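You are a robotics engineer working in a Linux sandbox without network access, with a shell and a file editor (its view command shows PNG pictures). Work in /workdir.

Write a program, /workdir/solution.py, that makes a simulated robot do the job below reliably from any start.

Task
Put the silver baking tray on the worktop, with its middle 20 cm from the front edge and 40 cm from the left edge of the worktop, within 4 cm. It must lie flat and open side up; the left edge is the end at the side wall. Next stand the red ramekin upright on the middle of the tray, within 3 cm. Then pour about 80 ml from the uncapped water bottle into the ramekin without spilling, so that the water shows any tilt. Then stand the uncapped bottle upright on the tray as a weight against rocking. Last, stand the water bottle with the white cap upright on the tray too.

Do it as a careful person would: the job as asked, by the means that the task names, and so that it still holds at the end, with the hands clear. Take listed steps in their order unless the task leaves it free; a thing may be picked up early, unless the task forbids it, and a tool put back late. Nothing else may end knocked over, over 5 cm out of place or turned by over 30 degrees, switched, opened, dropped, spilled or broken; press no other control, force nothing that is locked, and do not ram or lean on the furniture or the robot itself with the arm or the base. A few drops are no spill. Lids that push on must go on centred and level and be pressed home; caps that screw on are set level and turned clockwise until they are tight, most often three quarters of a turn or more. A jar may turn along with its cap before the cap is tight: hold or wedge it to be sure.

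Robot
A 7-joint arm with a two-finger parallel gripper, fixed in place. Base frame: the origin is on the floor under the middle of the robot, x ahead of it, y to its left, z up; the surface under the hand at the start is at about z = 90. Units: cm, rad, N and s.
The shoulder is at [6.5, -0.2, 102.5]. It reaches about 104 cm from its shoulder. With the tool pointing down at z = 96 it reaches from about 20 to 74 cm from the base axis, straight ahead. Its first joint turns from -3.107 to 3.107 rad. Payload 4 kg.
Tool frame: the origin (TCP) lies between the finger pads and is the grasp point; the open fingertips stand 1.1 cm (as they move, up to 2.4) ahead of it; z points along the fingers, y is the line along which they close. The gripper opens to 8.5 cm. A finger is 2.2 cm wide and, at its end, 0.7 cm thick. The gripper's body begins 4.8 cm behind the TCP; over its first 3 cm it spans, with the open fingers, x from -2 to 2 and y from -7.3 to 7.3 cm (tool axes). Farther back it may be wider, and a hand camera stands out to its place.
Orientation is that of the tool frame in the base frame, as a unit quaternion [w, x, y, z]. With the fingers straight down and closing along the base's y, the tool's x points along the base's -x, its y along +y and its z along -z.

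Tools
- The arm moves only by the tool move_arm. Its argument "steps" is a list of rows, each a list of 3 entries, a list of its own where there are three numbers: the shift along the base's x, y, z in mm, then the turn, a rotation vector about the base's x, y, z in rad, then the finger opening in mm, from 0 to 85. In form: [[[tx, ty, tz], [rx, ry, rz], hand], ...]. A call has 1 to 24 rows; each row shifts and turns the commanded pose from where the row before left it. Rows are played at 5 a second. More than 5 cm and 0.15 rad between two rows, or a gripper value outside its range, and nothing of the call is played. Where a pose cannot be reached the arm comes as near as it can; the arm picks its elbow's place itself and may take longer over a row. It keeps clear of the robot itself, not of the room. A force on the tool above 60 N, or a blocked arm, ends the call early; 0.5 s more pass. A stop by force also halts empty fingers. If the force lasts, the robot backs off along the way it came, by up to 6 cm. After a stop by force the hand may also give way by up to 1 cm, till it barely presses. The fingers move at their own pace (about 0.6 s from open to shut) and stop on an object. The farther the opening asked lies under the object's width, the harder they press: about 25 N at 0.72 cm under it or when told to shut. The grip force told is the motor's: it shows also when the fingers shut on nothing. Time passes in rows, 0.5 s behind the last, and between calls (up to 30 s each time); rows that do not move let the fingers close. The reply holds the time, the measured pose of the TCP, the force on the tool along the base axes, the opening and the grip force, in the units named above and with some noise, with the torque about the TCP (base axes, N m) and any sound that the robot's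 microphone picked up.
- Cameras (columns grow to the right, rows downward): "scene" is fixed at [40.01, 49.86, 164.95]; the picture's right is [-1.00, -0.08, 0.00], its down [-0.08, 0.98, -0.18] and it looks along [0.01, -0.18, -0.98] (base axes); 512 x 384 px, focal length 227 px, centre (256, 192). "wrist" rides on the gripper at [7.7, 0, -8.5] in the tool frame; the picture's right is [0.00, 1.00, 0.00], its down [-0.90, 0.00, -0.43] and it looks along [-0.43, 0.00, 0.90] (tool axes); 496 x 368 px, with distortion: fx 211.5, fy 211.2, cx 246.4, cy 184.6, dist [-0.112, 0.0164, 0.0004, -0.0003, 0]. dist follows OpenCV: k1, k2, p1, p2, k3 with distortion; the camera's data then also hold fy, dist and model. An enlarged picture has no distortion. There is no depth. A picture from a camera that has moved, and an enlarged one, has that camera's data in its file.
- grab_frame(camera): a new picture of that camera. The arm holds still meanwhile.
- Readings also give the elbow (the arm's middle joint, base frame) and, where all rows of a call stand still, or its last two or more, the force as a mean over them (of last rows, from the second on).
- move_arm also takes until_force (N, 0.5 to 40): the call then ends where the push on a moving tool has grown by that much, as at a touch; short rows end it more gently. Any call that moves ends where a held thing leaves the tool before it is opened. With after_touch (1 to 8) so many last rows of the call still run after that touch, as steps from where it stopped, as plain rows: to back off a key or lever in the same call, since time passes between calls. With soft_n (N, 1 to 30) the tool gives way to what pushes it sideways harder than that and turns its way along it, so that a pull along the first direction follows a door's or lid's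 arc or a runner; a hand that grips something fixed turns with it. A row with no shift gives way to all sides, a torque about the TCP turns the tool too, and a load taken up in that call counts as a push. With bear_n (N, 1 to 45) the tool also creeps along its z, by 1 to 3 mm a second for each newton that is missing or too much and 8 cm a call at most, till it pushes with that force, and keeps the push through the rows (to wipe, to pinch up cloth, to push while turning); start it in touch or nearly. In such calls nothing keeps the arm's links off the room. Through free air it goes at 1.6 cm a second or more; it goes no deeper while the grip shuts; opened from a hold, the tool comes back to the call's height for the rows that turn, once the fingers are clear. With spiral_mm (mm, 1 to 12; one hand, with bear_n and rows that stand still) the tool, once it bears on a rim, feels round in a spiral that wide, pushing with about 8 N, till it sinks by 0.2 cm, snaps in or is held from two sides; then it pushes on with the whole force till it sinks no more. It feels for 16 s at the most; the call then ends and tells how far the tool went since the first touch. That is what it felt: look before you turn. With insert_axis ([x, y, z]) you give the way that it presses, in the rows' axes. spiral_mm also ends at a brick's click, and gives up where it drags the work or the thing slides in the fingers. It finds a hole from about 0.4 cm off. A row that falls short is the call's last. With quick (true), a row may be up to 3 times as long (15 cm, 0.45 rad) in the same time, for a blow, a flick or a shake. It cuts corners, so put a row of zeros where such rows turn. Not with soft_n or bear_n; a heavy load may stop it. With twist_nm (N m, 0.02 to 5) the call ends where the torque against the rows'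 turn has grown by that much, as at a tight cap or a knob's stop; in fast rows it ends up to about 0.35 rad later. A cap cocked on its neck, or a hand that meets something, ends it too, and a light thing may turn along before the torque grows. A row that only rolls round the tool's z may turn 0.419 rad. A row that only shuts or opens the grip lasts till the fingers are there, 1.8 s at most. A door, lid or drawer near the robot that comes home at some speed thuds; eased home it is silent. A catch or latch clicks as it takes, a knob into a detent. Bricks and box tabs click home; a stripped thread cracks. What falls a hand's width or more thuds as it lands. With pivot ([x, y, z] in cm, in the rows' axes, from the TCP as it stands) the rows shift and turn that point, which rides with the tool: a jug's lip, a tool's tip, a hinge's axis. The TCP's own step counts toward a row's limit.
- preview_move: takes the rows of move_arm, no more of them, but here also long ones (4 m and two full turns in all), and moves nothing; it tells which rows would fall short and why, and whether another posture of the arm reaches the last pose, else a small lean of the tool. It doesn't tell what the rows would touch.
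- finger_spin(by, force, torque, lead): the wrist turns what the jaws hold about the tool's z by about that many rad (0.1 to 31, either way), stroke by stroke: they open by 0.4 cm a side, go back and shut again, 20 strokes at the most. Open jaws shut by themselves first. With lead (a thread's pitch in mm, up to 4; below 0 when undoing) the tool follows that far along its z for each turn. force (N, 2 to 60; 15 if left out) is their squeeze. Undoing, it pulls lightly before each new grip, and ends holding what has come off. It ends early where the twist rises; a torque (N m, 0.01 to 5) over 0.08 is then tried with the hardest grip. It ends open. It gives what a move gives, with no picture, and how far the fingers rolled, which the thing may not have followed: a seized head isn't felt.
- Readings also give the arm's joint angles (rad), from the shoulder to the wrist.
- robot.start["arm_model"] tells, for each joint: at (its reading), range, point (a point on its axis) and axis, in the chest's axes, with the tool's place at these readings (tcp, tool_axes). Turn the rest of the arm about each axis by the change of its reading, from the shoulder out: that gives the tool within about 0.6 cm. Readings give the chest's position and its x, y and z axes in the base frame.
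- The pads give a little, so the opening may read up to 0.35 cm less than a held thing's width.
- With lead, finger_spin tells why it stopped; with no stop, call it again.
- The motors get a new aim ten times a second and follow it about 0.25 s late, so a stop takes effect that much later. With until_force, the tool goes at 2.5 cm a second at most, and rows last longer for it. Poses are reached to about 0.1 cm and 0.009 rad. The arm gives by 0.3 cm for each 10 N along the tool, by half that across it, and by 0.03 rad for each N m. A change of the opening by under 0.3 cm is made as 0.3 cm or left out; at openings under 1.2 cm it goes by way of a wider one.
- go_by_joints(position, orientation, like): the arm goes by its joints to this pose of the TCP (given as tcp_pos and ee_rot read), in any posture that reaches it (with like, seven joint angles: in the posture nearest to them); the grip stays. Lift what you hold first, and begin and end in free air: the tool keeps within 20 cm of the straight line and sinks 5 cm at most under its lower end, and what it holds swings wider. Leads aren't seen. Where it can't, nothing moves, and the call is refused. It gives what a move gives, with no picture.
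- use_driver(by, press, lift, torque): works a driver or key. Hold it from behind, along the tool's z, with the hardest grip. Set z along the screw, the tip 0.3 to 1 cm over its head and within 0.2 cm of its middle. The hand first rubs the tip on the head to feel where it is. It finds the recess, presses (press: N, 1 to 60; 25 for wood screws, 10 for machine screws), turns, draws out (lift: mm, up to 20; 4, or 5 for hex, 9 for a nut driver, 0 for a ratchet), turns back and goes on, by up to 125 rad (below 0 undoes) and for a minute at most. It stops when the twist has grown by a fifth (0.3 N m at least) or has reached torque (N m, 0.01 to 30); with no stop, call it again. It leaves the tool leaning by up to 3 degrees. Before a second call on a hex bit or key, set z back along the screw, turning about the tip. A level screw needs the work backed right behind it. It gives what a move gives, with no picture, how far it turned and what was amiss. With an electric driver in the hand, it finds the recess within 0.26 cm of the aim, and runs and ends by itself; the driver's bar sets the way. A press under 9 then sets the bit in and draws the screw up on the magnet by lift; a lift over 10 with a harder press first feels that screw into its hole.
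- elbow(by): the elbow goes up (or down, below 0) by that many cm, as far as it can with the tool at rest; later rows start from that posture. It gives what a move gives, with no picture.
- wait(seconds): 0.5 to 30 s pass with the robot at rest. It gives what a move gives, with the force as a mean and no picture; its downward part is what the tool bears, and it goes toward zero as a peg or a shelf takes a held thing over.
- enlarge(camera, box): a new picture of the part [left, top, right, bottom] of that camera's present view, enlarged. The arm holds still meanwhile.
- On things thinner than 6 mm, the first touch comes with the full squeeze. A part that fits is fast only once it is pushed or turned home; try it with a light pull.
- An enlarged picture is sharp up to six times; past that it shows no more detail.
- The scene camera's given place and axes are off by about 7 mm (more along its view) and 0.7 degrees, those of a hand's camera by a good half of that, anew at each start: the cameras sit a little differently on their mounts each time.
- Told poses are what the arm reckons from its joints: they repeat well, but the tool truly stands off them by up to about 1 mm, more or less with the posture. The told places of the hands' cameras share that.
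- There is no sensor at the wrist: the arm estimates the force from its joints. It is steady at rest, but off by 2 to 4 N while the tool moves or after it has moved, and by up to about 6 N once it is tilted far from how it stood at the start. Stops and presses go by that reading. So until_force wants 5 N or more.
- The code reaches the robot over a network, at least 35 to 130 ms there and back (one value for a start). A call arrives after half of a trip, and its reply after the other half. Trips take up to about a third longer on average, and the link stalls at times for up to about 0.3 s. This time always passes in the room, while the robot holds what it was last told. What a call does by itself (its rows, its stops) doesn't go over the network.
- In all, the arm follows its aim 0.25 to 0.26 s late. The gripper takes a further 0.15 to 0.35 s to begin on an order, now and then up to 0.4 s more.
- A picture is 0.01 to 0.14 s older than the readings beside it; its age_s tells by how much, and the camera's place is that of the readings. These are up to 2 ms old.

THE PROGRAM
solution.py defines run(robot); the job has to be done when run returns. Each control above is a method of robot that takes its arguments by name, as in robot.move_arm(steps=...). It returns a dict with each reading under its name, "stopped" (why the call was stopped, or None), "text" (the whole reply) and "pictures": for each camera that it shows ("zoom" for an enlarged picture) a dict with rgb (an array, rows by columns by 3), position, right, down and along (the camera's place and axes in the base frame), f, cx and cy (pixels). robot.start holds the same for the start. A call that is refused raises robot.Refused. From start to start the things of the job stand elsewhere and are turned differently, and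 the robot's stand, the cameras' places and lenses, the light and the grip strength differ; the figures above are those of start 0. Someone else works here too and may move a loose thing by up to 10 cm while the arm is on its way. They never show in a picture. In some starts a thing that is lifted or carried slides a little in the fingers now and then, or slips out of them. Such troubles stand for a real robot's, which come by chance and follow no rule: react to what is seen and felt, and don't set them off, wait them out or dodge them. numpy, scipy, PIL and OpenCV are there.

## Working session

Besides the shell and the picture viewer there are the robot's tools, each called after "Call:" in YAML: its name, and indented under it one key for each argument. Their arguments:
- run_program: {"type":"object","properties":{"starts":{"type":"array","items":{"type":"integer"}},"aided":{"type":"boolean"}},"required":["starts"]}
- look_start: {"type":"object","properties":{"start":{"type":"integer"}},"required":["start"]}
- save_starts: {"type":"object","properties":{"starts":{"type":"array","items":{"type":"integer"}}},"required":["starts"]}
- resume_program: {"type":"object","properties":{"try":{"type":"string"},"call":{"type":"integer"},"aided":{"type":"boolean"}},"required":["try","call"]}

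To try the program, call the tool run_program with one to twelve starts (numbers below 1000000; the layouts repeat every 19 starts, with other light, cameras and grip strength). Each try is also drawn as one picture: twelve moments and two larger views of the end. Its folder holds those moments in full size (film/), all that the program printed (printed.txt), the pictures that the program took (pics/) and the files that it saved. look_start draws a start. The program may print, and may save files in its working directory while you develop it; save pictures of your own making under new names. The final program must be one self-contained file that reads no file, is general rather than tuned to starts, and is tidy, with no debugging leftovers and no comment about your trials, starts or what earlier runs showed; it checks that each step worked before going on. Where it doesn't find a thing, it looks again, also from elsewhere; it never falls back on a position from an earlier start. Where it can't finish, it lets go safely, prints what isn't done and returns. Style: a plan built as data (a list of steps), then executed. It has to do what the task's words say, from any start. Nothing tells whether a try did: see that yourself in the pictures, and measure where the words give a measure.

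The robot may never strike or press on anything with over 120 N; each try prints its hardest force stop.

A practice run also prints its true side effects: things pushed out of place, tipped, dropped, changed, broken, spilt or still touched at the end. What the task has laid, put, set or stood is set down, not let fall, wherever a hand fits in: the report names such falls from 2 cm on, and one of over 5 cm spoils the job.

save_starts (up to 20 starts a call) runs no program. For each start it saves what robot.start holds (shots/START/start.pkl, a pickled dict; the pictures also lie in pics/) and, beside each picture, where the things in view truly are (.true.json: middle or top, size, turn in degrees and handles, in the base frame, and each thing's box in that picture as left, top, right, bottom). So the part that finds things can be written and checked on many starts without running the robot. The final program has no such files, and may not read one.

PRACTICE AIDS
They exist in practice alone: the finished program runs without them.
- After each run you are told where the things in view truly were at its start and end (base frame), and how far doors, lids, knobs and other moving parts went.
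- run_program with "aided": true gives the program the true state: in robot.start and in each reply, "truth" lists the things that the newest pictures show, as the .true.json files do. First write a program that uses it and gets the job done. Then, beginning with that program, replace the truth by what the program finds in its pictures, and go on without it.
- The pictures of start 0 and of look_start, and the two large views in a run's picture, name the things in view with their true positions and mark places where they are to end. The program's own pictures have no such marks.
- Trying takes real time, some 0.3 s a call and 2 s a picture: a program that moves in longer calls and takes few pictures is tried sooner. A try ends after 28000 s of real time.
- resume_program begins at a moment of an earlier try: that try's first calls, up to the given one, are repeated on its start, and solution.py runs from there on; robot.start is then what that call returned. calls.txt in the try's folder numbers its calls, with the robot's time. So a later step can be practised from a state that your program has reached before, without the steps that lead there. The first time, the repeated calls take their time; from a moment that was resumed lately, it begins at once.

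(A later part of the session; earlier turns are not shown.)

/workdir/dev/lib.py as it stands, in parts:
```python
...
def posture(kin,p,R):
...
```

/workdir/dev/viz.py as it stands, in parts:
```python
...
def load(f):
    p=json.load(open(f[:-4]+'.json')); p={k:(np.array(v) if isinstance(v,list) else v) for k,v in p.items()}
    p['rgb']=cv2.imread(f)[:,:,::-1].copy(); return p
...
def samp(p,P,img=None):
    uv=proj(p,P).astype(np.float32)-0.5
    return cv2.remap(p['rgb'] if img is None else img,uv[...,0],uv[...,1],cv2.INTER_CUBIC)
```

```bash
cd /workdir
cat > dev/data.py <<'E'
import pickle, glob, numpy as np
def sets():
    for f in sorted(glob.glob('/workdir/runs/01[356]_start*/data.pkl')):
        yield int(f.split('start')[1].split('/')[0]), pickle.load(open(f,'rb'))
def true(D,name,key=None):
    out=[]
    for k in ([key] if key else ['over','b1','b2','left']):
        for t in D[k]['truth']:
            if t['name']==name:
                c=np.array(t.get('centre',t.get('top')))
                if all(np.linalg.norm(c-o)>1 for o in out): out.append(c)
    return sorted(out,key=lambda c:c[0]-c[1])
U=np.array([.70711,-.70711,0]); V=np.array([.70711,.70711,0])
def corner(D):
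    return np.array([t for t in D['start']['truth'] if t['name']=='worktop end'][0]['top'])-40*U-26*V
E
cat > dev/col.py <<'E'
from data import *; from viz import *
np.set_printoptions(precision=2,suppress=True,linewidth=200)
ims=[]
for s,D in sets():
    c=corner(D); row=[]
    def at(k,P):
        P=np.array(P)[None]; px=samp(D[k]['pic'],P).astype(float)[0]+4; L=np.log(px); return np.r_[np.median(L[:,0]-L[:,1]),np.median(L[:,1]-L[:,2]),np.median(px[:,1])/100]
    g=lambda u0,u1,v0,v1,z=0:[c+u*U+v*V+[0,0,z] for u in np.linspace(u0,u1,7) for v in np.linspace(v0,v1,7)]
    b=true(D,'water bottle')[1]; d=D['b2']['pic']['position']-b; a0=np.arctan2(d[1],d[0])
    lab=lambda z0,z1:[[b[0]+3.05*np.cos(a0+a),b[1]+3.05*np.sin(a0+a),90+z] for a in np.linspace(-.9,.9,9) for z in np.linspace(z0,z1,4)]
    print(s,'wood',at('over',g(15,30,15,35)),at('b2',g(90,110,1,4)),'board',at('over',g(82,90,28,40)),'tray',at('over',g(50,60,28,38)),'wall',at('left',g(-1,-1,5,20,10)),'lab',at('b2',lab(10,12)),'brown',at('b2',lab(8.3,8.7)))
    ims.append(D['b1']['pic']['rgb'][:250,:,::-1])
cv2.imwrite('/workdir/dev/t.png',np.vstack([np.hstack(ims[i:i+3]) for i in range(0,12,3)]))
E
cd dev; python3 col.py
```

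```text
38 wood [0.24 0.43 1.13] [0.2  0.36 1.46] board [0.12 0.21 1.54] tray [0.05 0.1  0.92] wall [0.   0.   0.04] lab [0.14 0.41 1.41] brown [0.32 0.44 0.92]
39 wood [0.21 0.35 1.09] [0.17 0.28 1.5 ] board [0.1  0.13 1.5 ] tray [0.02 0.02 1.  ] wall [0.02 0.   1.32] lab [0.13 0.34 1.28] brown [0.22 0.3  0.97]
40 wood [0.2  0.38 1.27] [0.15 0.28 1.78] board [0.08 0.14 1.9 ] tray [0.01 0.04 1.35] wall [-0.01  0.01  1.48] lab [0.14 0.37 1.45] brown [0.11 0.36 1.71]
41 wood [0.18 0.39 1.23] [0.15 0.3  1.74] board [0.07 0.15 1.67] tray [0.   0.04 1.11] wall [0.   0.01 1.46] lab [0.12 0.4  1.29] brown [0.24 0.42 0.95]
42 wood [0.21 0.38 1.15] [0.18 0.32 1.39] board [0.1  0.17 1.53] tray [0.03 0.05 0.96] wall [0.   0.   0.04] lab [0.15 0.39 1.18] brown [0.18 0.24 0.99]
43 wood [0.25 0.42 1.2 ] [0.22 0.37 1.61] board [0.14 0.2  1.54] tray [0.07 0.1  0.88] wall [0.   0.   0.04] lab [0.19 0.42 1.36] brown [0.27 0.35 1.09]
44 wood [0.23 0.4  1.17] [0.19 0.3  1.65] board [0.12 0.15 1.52] tray [0.04 0.05 1.04] wall [0.03 0.   0.4 ] lab [0.14 0.37 1.44] brown [0.17 0.37 1.33]
45 wood [0.22 0.39 1.25] [0.18 0.32 1.68] board [0.11 0.17 1.59] tray [0.04 0.05 0.99] wall [0.   0.   0.04] lab [0.13 0.37 1.51] brown [0.3  0.53 0.95]
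46 wood [0.23 0.42 1.21] [0.19 0.32 1.41] board [0.12 0.19 1.62] tray [0.05 0.08 1.18] wall [0.04 0.05 1.38] lab [0.16 0.41 1.36] brown [0.24 0.32 1.  ]
47 wood [0.23 0.41 1.18] [0.19 0.33 1.7 ] board [0.11 0.17 1.54] tray [0.03 0.07 1.03] wall [0.03 0.03 0.51] lab [0.13 0.38 1.51] brown [0.33 0.47 0.88]
48 wood [0.2  0.36 1.25] [0.17 0.28 1.85] board [0.09 0.14 1.77] tray [0.01 0.03 1.26] wall [0.01 0.   1.46] lab [0.12 0.3  1.61] brown [0.34 0.54 0.93]
49 wood [0.25 0.4  1.34] [0.21 0.34 1.96] board [0.14 0.2  1.87] tray [0.06 0.08 1.33] wall [0.06 0.05 1.54] lab [0.17 0.36 1.7 ] brown [0.23 0.34 1.33]
50 wood [0.27 0.42 1.17] [0.23 0.35 1.69] board [0.15 0.2  1.62] tray [0.08 0.08 1.08] wall [0.07 0.04 0.65] lab [0.19 0.43 1.5 ] brown [0.29 0.39 1.1 ]
51 wood [0.21 0.37 1.38] [0.17 0.3  1.59] board [0.09 0.14 1.92] tray [0.02 0.03 1.2 ] wall [0.   0.   0.04] lab [0.12 0.36 1.49] brown [0.17 0.37 1.34]
52 wood [0.21 0.43 1.2 ] [0.16 0.34 1.73] board [0.1  0.19 1.5 ] tray [0.02 0.09 0.96] wall [0.   0.   0.04] lab [0.15 0.41 1.3 ] brown [0.15 0.42 1.42]
53 wood [0.27 0.44 1.06] [0.23 0.37 1.66] board [0.15 0.2  1.55] tray [0.08 0.1  1.01] wall [0.06 0.06 1.34] lab [0.18 0.31 1.45] brown [0.23 0.32 1.2 ]
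54 wood [0.22 0.41 1.11] [0.16 0.33 1.66] board [0.09 0.19 1.64] tray [0.02 0.07 1.18] wall [0.02 0.05 1.3 ] lab [0.13 0.34 1.56] brown [0.13 0.35 1.59]
55 wood [0.29 0.5  1.15] [0.25 0.42 1.5 ] board [0.17 0.27 1.51] tray [0.1  0.15 1.09] wall [0.1  0.13 1.25] lab [0.21 0.48 1.42] brown [0.34 0.5  0.95]
56 wood [0.27 0.46 1.16] [0.23 0.38 1.61] board [0.16 0.23 1.52] tray [0.08 0.12 1.04] wall [0.06 0.05 1.2 ] lab [0.19 0.43 1.42] brown [0.19 0.41 1.43]
```

View /workdir/dev/t.png

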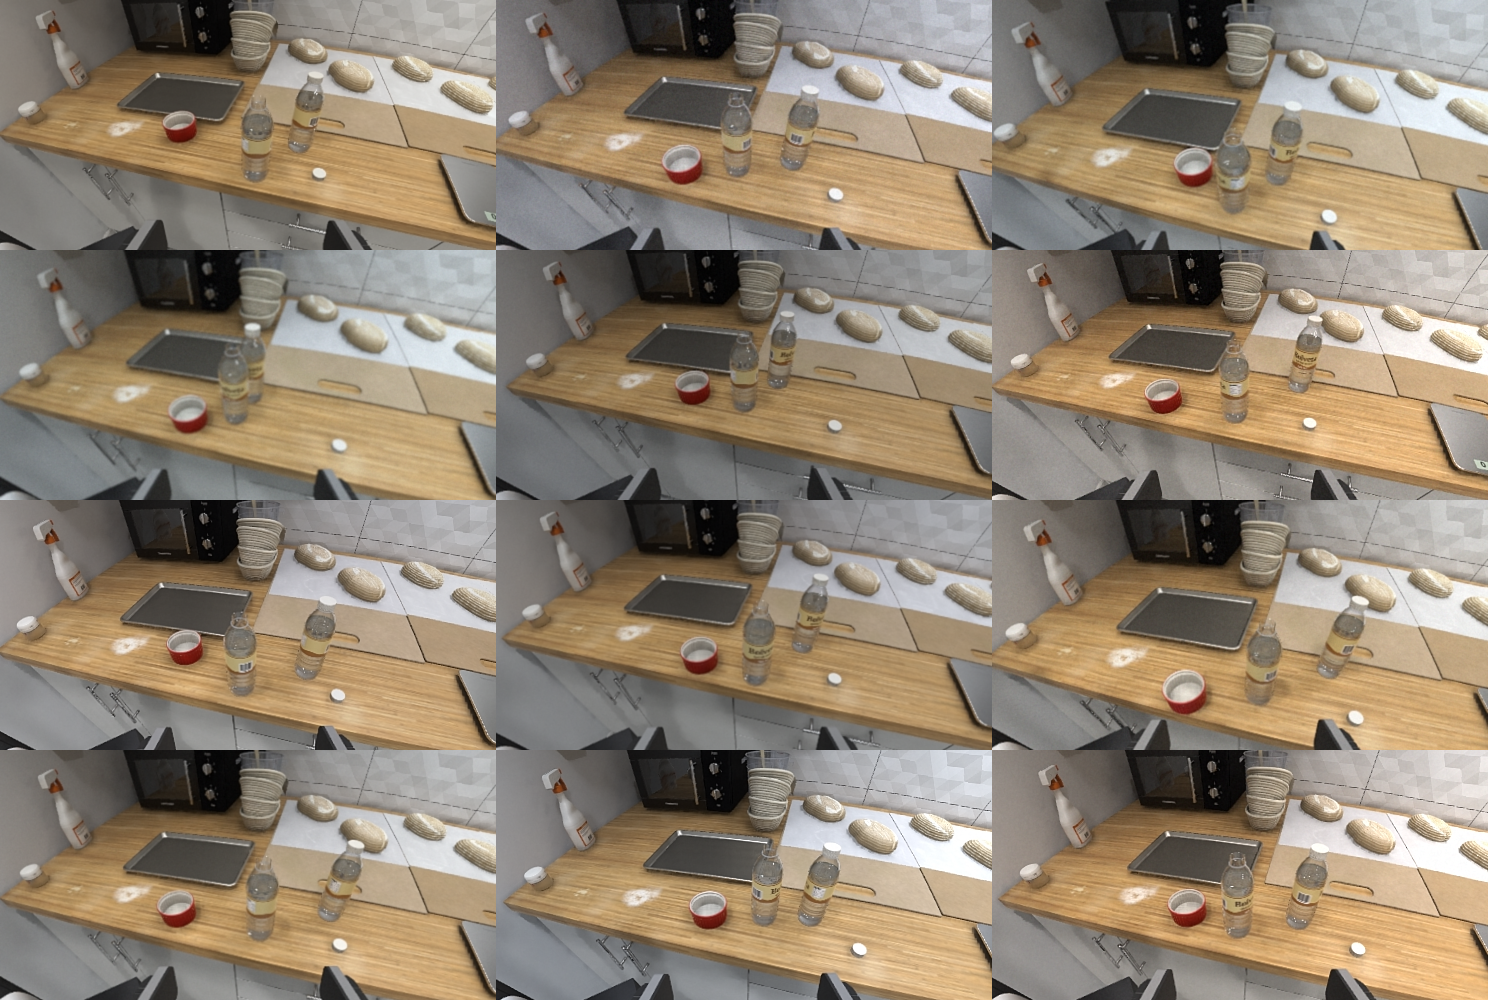

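```bash
cd /workdir; ls; echo ------; cat dev/lib.py; echo ------; cat dev/viz.py; echo -----; cat dev/data.py; echo -----; cat dev/tile.py; echo ----; cat solution.py; ls dev runs
```

```text
dev
pics
runs
shots
solution.py
start0
------
import numpy as np
from scipy.spatial.transform import Rotation as Rot
def q2R(q): return Rot.from_quat([q[1],q[2],q[3],q[0]]).as_matrix()
def R2q(R):
    x,y,z,w=Rot.from_matrix(R).as_quat(); return [float(w),float(x),float(y),float(z)]
def rv(v): return Rot.from_rotvec(np.asarray(v,float)).as_matrix()
def logR(R): return Rot.from_matrix(R).as_rotvec()
def tool(az,pitch,flip=False):
    """tool z at azimuth az, pitch below horizontal (deg); camera above/outward (flip: below/inward)"""
    a,p=np.radians(az),np.radians(pitch)
    z=np.array([np.cos(a)*np.cos(p),np.sin(a)*np.cos(p),-np.sin(p)])
    x=np.array([np.cos(a)*np.sin(p),np.sin(a)*np.sin(p),np.cos(p)])
    if flip:x=-x
    return np.c_[x,np.cross(z,x),z]
class Kin:
    def __init__(s,start):
        m=start['arm_model']; s.at=np.array(m['at']); s.rng=np.array(m['range'])
        C=np.array(start['chest axes']).T; c=np.array(start['chest position'])
        s.pt=np.array(m['point'])@C.T+c; s.ax=np.array(m['axis'])@C.T; s.ax/=np.linalg.norm(s.ax,axis=1)[:,None]
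        s.tcp=C@np.array(m['tcp'])+c; s.R=C@np.array(m['tool_axes']).T
    def fk(s,q):
        R=np.eye(3); t=np.zeros(3); P=[];A=[]
        Rs=Rot.from_rotvec(s.ax*(q-s.at)[:,None]).as_matrix()
        for i in range(7):
            P.append(R@s.pt[i]+t); A.append(R@s.ax[i])
            t=t+R@(s.pt[i]-Rs[i]@s.pt[i]); R=R@Rs[i]
        return R@s.tcp+t,R@s.R,np.array(P),np.array(A)
    def ik(s,p,R,q0,it=60,bias=None):
        q=np.array(q0,float)
        for k in range(it):
            pp,RR,P,A=s.fk(q)
            e=np.r_[p-pp,20*logR(R@RR.T)]
            if np.linalg.norm(e)<0.02: break
            J=np.vstack([np.cross(A,pp-P).T,20*A.T])
            dq=J.T@np.linalg.solve(J@J.T+1.0*np.eye(6),e)
            dq*=min(1,0.3/np.abs(dq).max())
            q=np.clip(q+dq,s.rng[:,0],s.rng[:,1])
        return q,np.linalg.norm(e)
class Arm:
    def __init__(s,robot):
        s.robot=robot; s.kin=Kin(robot.start) if 'arm_model' in robot.start else None; s.take(robot.start); s.gap=85 if s.r['finger_gap']>8.4 else 0
    def take(s,r):
        s.r=r; s.p=np.array(r['tcp_pos']); s.R=q2R(r['ee_rot']); s.q=np.array(r['joint angles']); return r
    def rows(s,rows,**kw):
        for i in range(0,len(rows),24):
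            r=s.take(s.robot.move_arm(steps=rows[i:i+24],**kw))
            if r['stopped']: print('  stopped:',r['stopped']); break
        return r
    def to(s,p,R=None,gap=None,v=20,w=0.6,**kw):
        if gap is not None: s.gap=gap
        R=s.R if R is None else R
        d=np.array(p,float)-s.p; w_=logR(R@s.R.T)
        n=int(max(1,np.ceil(np.linalg.norm(d)/(v/5)),np.ceil(np.linalg.norm(w_)/(w/5))))
        r=s.rows([[(d*10/n).tolist(),(w_/n).tolist(),s.gap]]*n,**kw)
        return r
    def by(s,d,**kw): return s.to(s.p+np.array(d,float),**kw)
    def grip(s,gap):
        s.gap=gap; return s.rows([[[0,0,0],[0,0,0],gap]]*3)
    def joints(s,p,R,like=None):
        kw={} if like is None else dict(like=[float(x) for x in like])
        return s.take(s.robot.go_by_joints(position=[float(x) for x in p],orientation=R2q(R),**kw))
    def wait(s,t): return s.take(s.robot.wait(seconds=t))
    def show(s,tag=''):
        r=s.r; print(tag,'t',r['t'],'p',r['tcp_pos'],'F',r.get('mean force',r['contact_force']),'T',r['wrist_torque'],'gap',r['finger_gap'],r['grasp_force'],'q',np.round(s.q,2).tolist(),r['stopped'] or '')
def things(r,name): return [t for t in r['truth'] if t['name']==name]
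def zoom_at(robot,cam,pic,P,half):
    d=np.array(P,float)-pic['position']; z=d@pic['along']; x=d@pic['right']/z; y=d@pic['down']/z
    if 'dist' in pic:
        r2=x*x+y*y; k=1+pic['dist'][0]*r2+pic['dist'][1]*r2*r2; x*=k;y*=k
    u=pic['cx']+pic['f']*x; v=pic['cy']+pic['f']*y; h=half*pic['f']/z
    H,W=pic['rgb'].shape[:2]
    return robot.enlarge(camera=cam,box=[int(max(0,u-h*4/3)),int(max(0,v-h)),int(min(W,u+h*4/3)),int(min(H,v+h))])
def posture(kin,p,R):
    p=np.array(p,float); w=p-31*R[:,2]-[6.5,0,102.5]; az=np.arctan2(w[1],w[0]); D=min(np.linalg.norm(w),72)
    q4=np.arccos(np.clip((D*D-42**2-31.4**2)/(2*42*31.4),-1,1)); q2=np.arctan2(np.hypot(w[0],w[1]),w[2])-np.arctan2(31.4*np.sin(q4),42+31.4*np.cos(q4))
    seeds=[np.array([az,q2,0,q4,a,1.3,b]) for a in(-1.6,-.8,0,.8,1.6) for b in np.arange(-2.5,2.6,1)]
    q=min(seeds,key=lambda q:-np.trace(kin.fk(q)[1].T@R))
    W=np.diag([1,1,.02,1,1,1,1])
    for k in range(60):
        pp,RR,P,A=kin.fk(q); e=np.r_[p-pp,20*logR(R@RR.T)]
        if np.linalg.norm(e)<.02:break
        J=np.vstack([np.cross(A,pp-P).T,20*A.T]); dq=W@J.T@np.linalg.solve(J@W@J.T+.5*np.eye(6),e)
        q=np.clip(q+dq*min(1,.3/np.abs(dq).max()),kin.rng[:,0],kin.rng[:,1])
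    return q,np.linalg.norm(e)
------
import numpy as np, cv2, json
def load(f):
    p=json.load(open(f[:-4]+'.json')); p={k:(np.array(v) if isinstance(v,list) else v) for k,v in p.items()}
    p['rgb']=cv2.imread(f)[:,:,::-1].copy(); return p
def proj(p,P):
    d=np.asarray(P,float)-p['position']; z=d@p['along']; x=d@p['right']/z; y=d@p['down']/z
    if 'dist' in p:
        k1,k2,p1,p2,_=p['dist']; r2=x*x+y*y; k=1+k1*r2+k2*r2*r2
        x,y=x*k+2*p1*x*y+p2*(r2+2*x*x),y*k+p1*(r2+2*y*y)+2*p2*x*y
    return np.stack([p['cx']+p['f']*x,p['cy']+p.get('fy',p['f'])*y],-1)
def samp(p,P,img=None):
    uv=proj(p,P).astype(np.float32)-0.5
    return cv2.remap(p['rgb'] if img is None else img,uv[...,0],uv[...,1],cv2.INTER_CUBIC)
-----
import pickle, glob, numpy as np
def sets():
    for f in sorted(glob.glob('/workdir/runs/01[356]_start*/data.pkl')):
        yield int(f.split('start')[1].split('/')[0]), pickle.load(open(f,'rb'))
def true(D,name,key=None):
    out=[]
    for k in ([key] if key else ['over','b1','b2','left']):
        for t in D[k]['truth']:
            if t['name']==name:
                c=np.array(t.get('centre',t.get('top')))
                if all(np.linalg.norm(c-o)>1 for o in out): out.append(c)
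    return sorted(out,key=lambda c:c[0]-c[1])
U=np.array([.70711,-.70711,0]); V=np.array([.70711,.70711,0])
def corner(D):
    return np.array([t for t in D['start']['truth'] if t['name']=='worktop end'][0]['top'])-40*U-26*V
-----
import sys, cv2, numpy as np, os
out=sys.argv[1]; cols=int(sys.argv[2]); fs=sys.argv[3:]
ims=[cv2.imread(f) for f in fs]
sc=float(os.environ.get('SC',1))
H=int(384*sc); W=int(512*sc)
t=[]
for f,im in zip(fs,ims):
    k=min(W/im.shape[1],H/im.shape[0])
    if k<1 or sc>1: im=cv2.resize(im,None,fx=k,fy=k,interpolation=cv2.INTER_AREA if k<1 else cv2.INTER_CUBIC)
    c=np.zeros((H,W,3),np.uint8); c[:im.shape[0],:im.shape[1]]=im[:H,:W]
    cv2.putText(c,os.path.basename(f)[:-4],(3,14),0,0.45,(0,0,255),1); t.append(c)
while len(t)%cols: t.append(np.zeros((H,W,3),np.uint8))
cv2.imwrite(out,np.vstack([np.hstack(t[i:i+cols]) for i in range(0,len(t),cols)]))
----
import sys,pickle; sys.path.insert(0,'/workdir/dev')
from lib import *
def run(robot):
    a=Arm(robot); D={'start':robot.start}
    def snap(tag,box=None):
        r=robot.grab_frame(camera='wrist'); w=r['pictures']['wrist']; D[tag]=dict(pic=w,truth=r['truth'],p=a.p,R=a.R,q=a.q,gap=a.r['finger_gap'])
        if box is not None: D[tag]['zoom']=robot.enlarge(camera='wrist',box=box)['pictures']['zoom']
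        return r
    def chk(p,tag):
        if np.linalg.norm(a.p-p)>.5 or a.r['stopped']: a.show('SHORT '+tag); raise SystemExit
    def J(p,R):
        q,e=posture(a.kin,p,R)
        try: a.joints(p,R,like=q)
        except robot.Refused: print('REFUSED',p,q.round(2),e); raise SystemExit
        chk(p,'J')
    near=lambda r,b:min([np.array(t['centre']) for t in things(r,'water bottle')],key=lambda c:np.linalg.norm(c[:2]-b[:2]))*[1,1,0]+[0,0,90]
    try:
        if a.p[2]<121: a.by([0,0,121-a.p[2]])
        J([28,28,127],tool(45,60)); r=snap('over')
        J([21,39,122],tool(110,58)); snap('left')
        v=np.array([.7071,.7071,0])
        tr=np.array(things(robot.start,'baking tray')[0]['centre']); rk=np.array(things(robot.start,'ramekin')[0]['centre'])
        g=rk-v*4.2; g[2]=116; J(g,tool(135,90)); g[2]=103; a.to(g,tool(135,90),gap=45); chk(g,'ram'); snap('ram')
        g[2]=116; a.to(g,tool(135,90),gap=85); g=tr-v*13; g[2]=112; J(g,tool(135,90)); g[2]=103; a.to(g,tool(135,90),gap=45); chk(g,'tray'); snap('tray')
        g[2]=118; a.to(g,tool(110,75),gap=85)
        J([33,-15,118],tool(60,26)); r=snap('b1')
        bs=sorted([np.array(t['centre']) for t in things(r,'water bottle')],key=lambda c:c[0]-c[1])
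        J([50,-10,118],tool(88,32)); snap('b2')
        b=near(r,bs[0])
        az=80; R=tool(az,18); d=np.array([np.cos(np.radians(az)),np.sin(np.radians(az)),0])
        p=b-d*13+[0,0,27]; J(p,R); b=near(snap('high'),b)
        p=b-d*13+[0,0,11]; a.to(p,R); chk(p,'pre'); b=near(snap('pre'),b)
        p=b-d*6+[0,0,9]; a.to(p,R); chk(p,'near'); b=near(snap('near'),b)
        p=b+[0,0,9]; a.to(p,R,v=6); snap('at'); a.grip(57); a.grip(57); print(a.r['finger_gap'],a.r['grasp_force']); snap('grip'); a.to(p+[0,0,2.5],R,v=4); a.wait(1); snap('held',[120,0,372,260])
        a.to(p,R,v=3); a.grip(85); a.to(p-d*8,R,v=8)
    except SystemExit: pass
    finally:
        pickle.dump(D,open('data.pkl','wb'))
dev:
__pycache__
col.py
data.py
kin1.py
lib.py
m0.png
m18.png
m9.png
mast.py
mont.py
mont2.py
prof.py
t.png
tile.py
viz.py
w.png

runs:
002_start9
003_start9
004_start0
005_start0
006_start0
007_start0
008_start0
009_start0
010_start20
010_start21
010_start22
010_start23
011_start38
011_start39
011_start40
012_start38
013_start38
013_start39
014_start38
015_start40
015_start41
015_start42
015_start43
015_start44
015_start45
015_start46
015_start47
015_start48
016_start49
016_start50
016_start51
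016_start52
016_start53
016_start54
016_start55
016_start56
```

```bash
cd /workdir; ls runs/015_start41/pics | head -40; python3 dev/tile.py dev/t.png 3 $(ls runs/015_start41/pics/*wrist.png | head -12)
```

```text
000_scene.json
000_scene.png
000_wrist.json
000_wrist.png
004_wrist.json
004_wrist.png
006_wrist.json
006_wrist.png
010_wrist.json
010_wrist.png
015_wrist.json
015_wrist.png
019_wrist.json
019_wrist.png
021_wrist.json
021_wrist.png
024_wrist.json
024_wrist.png
026_wrist.json
026_wrist.png
028_wrist.json
028_wrist.png
030_wrist.json
030_wrist.png
034_wrist.json
034_wrist.png
037_wrist.json
037_wrist.png
038_zoom.json
038_zoom.png
```

View /workdir/dev/t.png

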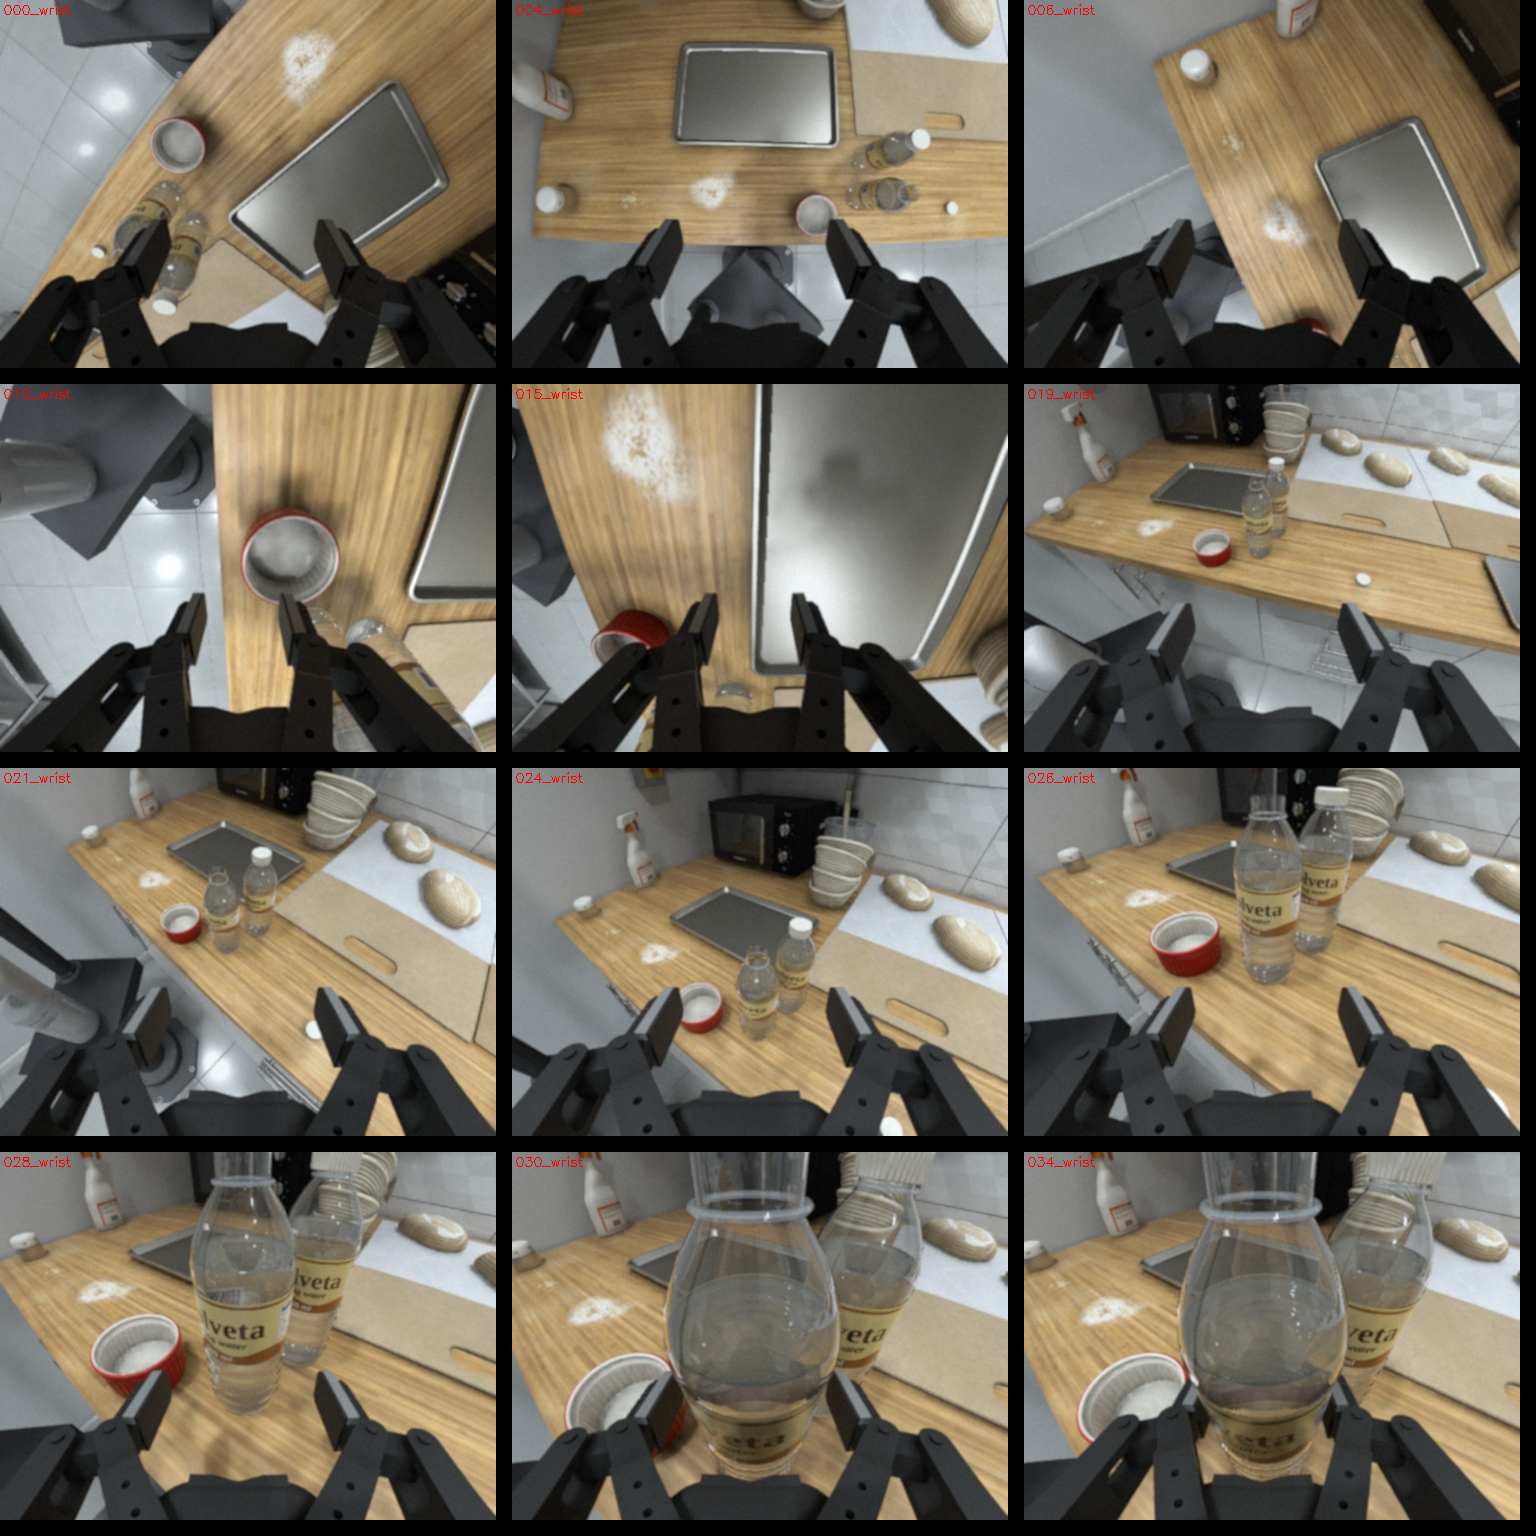

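```bash
cd /workdir; ls runs/009_start0/pics/*.png | xargs -n1 basename | tr '\n' ' '; cat runs/009_start0/printed.txt | cut -c1-170 | tail -40
```

```text
098_wrist.png 099_zoom.png 114_wrist.png 115_zoom.png 122_wrist.png 123_zoom.png 130_wrist.png 131_zoom.png 138_wrist.png 139_zoom.png 146_wrist.png 147_zoom.png 154_wrist.png 155_zoom.png 162_wrist.png 163_zoom.png 168_wrist.png 169_zoom.png 173_wrist.png 174_zoom.png 178_wrist.png 179_zoom.png there t 100.7 p [26.26, 47.59, 100.99] F [-0.8, 0.5, -4.2] T [0.1, 0.19, 0.13] gap 5.92 25.2 q [0.2, 0.59, -0.54, 2.18, -1.72, 0.87, 2.76] 
     [([23.9, 56.5, 92.7], 0), ([26.1, 47.8, 101.6], 0)]
th 10 [-3.1] t 102.3 p [26.45, 47.26, 101.42] F [-1.7, 0.1, -3.1] T [0.02, 0.26, -0.1] gap 5.92 24.2 q [0.25, 0.45, -0.52, 2.11, -1.48, 0.74, 2.4] 
     [([23.9, 56.5, 92.7], 0), ([26.3, 47.6, 102.0], 10)]
th 20 [-3.4] t 103.7 p [26.44, 46.77, 101.49] F [1.0, 0.0, -3.4] T [-0.04, 0.2, 0.25] gap 5.92 24.4 q [0.36, 0.35, -0.45, 2.02, -1.18, 0.68, 2.0] 
     [([23.9, 56.5, 92.7], 0), ([26.3, 47.2, 102.0], 20)]
th 30 [-4.0] t 105.1 p [26.61, 46.6, 101.3] F [-0.7, 0.2, -4.0] T [0.06, 0.15, 0.0] gap 5.92 24.9 q [0.52, 0.31, -0.35, 1.92, -0.85, 0.69, 1.61] 
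     [([23.9, 56.5, 92.7], 0), ([26.4, 47.1, 101.7], 30)]
th 40 [-3.3] t 106.5 p [26.54, 46.57, 100.9] F [-0.6, -0.1, -3.3] T [0.03, 0.13, 0.1] gap 5.92 24.4 q [0.7, 0.31, -0.24, 1.79, -0.53, 0.77, 1.25] 
     [([23.9, 56.5, 92.7], 0), ([26.3, 47.1, 101.3], 40)]
th 50 [-3.1] t 108.0 p [26.57, 46.72, 100.16] F [-0.8, -0.6, -3.1] T [0.06, 0.08, 0.03] gap 5.92 24.9 q [0.87, 0.35, -0.16, 1.66, -0.29, 0.88, 0.98] 
     [([23.9, 56.5, 92.7], 0), ([26.4, 47.3, 100.4], 50)]
th 60 [-2.8] t 109.7 p [26.71, 45.84, 99.17] F [-0.1, 0.2, -2.8] T [0.01, 0.11, 0.01] gap 5.92 24.8 q [0.99, 0.41, -0.1, 1.55, -0.12, 1.04, 0.8] 
     [([23.9, 56.5, 92.7], 0), ([26.5, 46.5, 99.3], 60)]
th 64 [-3.4, -3.41, -3.42, -3.42, -3.42] t 117.1 p [26.78, 45.68, 98.77] F [1.05, -0.56, -3.42] T [0.05, 0.25, -0.02] gap 5.92 24.6 q [1.03, 0.43, -0.08, 1.51, -0.07, 1.0
     [([23.9, 56.5, 92.7], 0), ([26.6, 46.3, 98.9], 64)]
th 68 [-3.7, -3.68, -3.66, -3.68, -3.64] t 124.8 p [26.92, 45.46, 98.3] F [0.11, -0.99, -3.64] T [0.2, 0.22, -0.02] gap 5.92 24.6 q [1.06, 0.47, -0.07, 1.46, -0.02, 1.16,
     [([23.9, 56.5, 92.7], 0), ([26.7, 46.1, 98.4], 67)]
th 71 [-4.8, -4.92, -4.92, -4.93, -4.91] t 132.4 p [26.85, 45.22, 97.8] F [-1.14, -0.45, -4.91] T [0.21, -0.19, 0.12] gap 5.92 24.6 q [1.1, 0.49, -0.05, 1.43, 0.02, 1.21,
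     [([23.9, 56.5, 92.7], 0), ([26.7, 45.8, 97.8], 71)]
th 74 [-4.7, -4.59, -4.53, -4.51, -4.48] t 139.9 p [26.96, 45.2, 97.48] F [0.66, -0.46, -4.48] T [0.16, 0.11, 0.02] gap 5.92 24.0 q [1.12, 0.52, -0.04, 1.39, 0.04, 1.26, 
     [([23.9, 56.5, 92.7], 0), ([26.8, 45.8, 97.5], 74)]
th 77 [-3.7, -3.7, -3.66, -3.64, -3.61] t 147.5 p [26.95, 45.14, 97.06] F [0.2, -1.36, -3.61] T [0.13, 0.14, 0.11] gap 5.92 24.4 q [1.15, 0.55, -0.03, 1.36, 0.08, 1.3, 0.
     [([23.9, 56.5, 92.7], 0), ([26.8, 45.8, 97.0], 77)]
th 80 [-4.0, -4.03, -3.84, -3.79, -3.77] t 155.2 p [26.96, 45.08, 96.84] F [-0.08, -1.1, -3.77] T [0.18, 0.13, 0.03] gap 5.92 24.8 q [1.17, 0.59, -0.02, 1.3, 0.1, 1.37, 0
     [([23.9, 56.5, 92.7], 0), ([26.8, 45.7, 96.8], 80)]
up t 164.4 p [26.25, 47.62, 100.98] F [-1.47, -1.36, -2.16] T [-0.07, 0.1, -0.05] gap 5.92 25.0 q [0.16, 0.6, -0.6, 2.18, -1.7, 0.82, 2.76] 
     [([23.9, 56.5, 92.7], 0), ([26.1, 47.8, 101.6], 0)]
look t 167.9 p [16.75, 48.25, 100.99] F [-0.5, 0.5, -3.8] T [0.19, 0.36, 0.15] gap 5.92 24.8 q [0.34, 0.54, -0.63, 2.39, -2.11, 0.84, 3.05] 
     [([23.9, 56.5, 92.7], 0), ([16.6, 48.4, 101.6], 1)]
look t 171.9 p [16.98, 51.35, 105.05] F [-0.5, -1.5, -3.1] T [0.1, 0.32, 0.03] gap 5.92 25.3 q [0.34, 0.44, -0.7, 2.26, -2.03, 0.72, 2.81] 
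     [([23.9, 56.5, 92.7], 0), ([16.9, 51.6, 105.7], 0)]
look t 176.5 p [33.67, 50.7, 105.04] F [-0.1, 0.5, -3.6] T [0.14, 0.3, 0.19] gap 5.92 24.0 q [0.12, 0.64, -0.64, 1.89, -1.41, 0.8, 2.38] 
     [([23.9, 56.5, 92.7], 0), ([33.5, 50.9, 105.7], 0)]
```

```bash
cd /workdir; cd runs/009_start0/pics; python3 /workdir/dev/tile.py /workdir/dev/t.png 3 098_wrist.png 099_zoom.png 130_wrist.png 162_wrist.png 163_zoom.png 168_wrist.png 169_zoom.png 178_wrist.png 179_zoom.png
```

```text
(no output)
```

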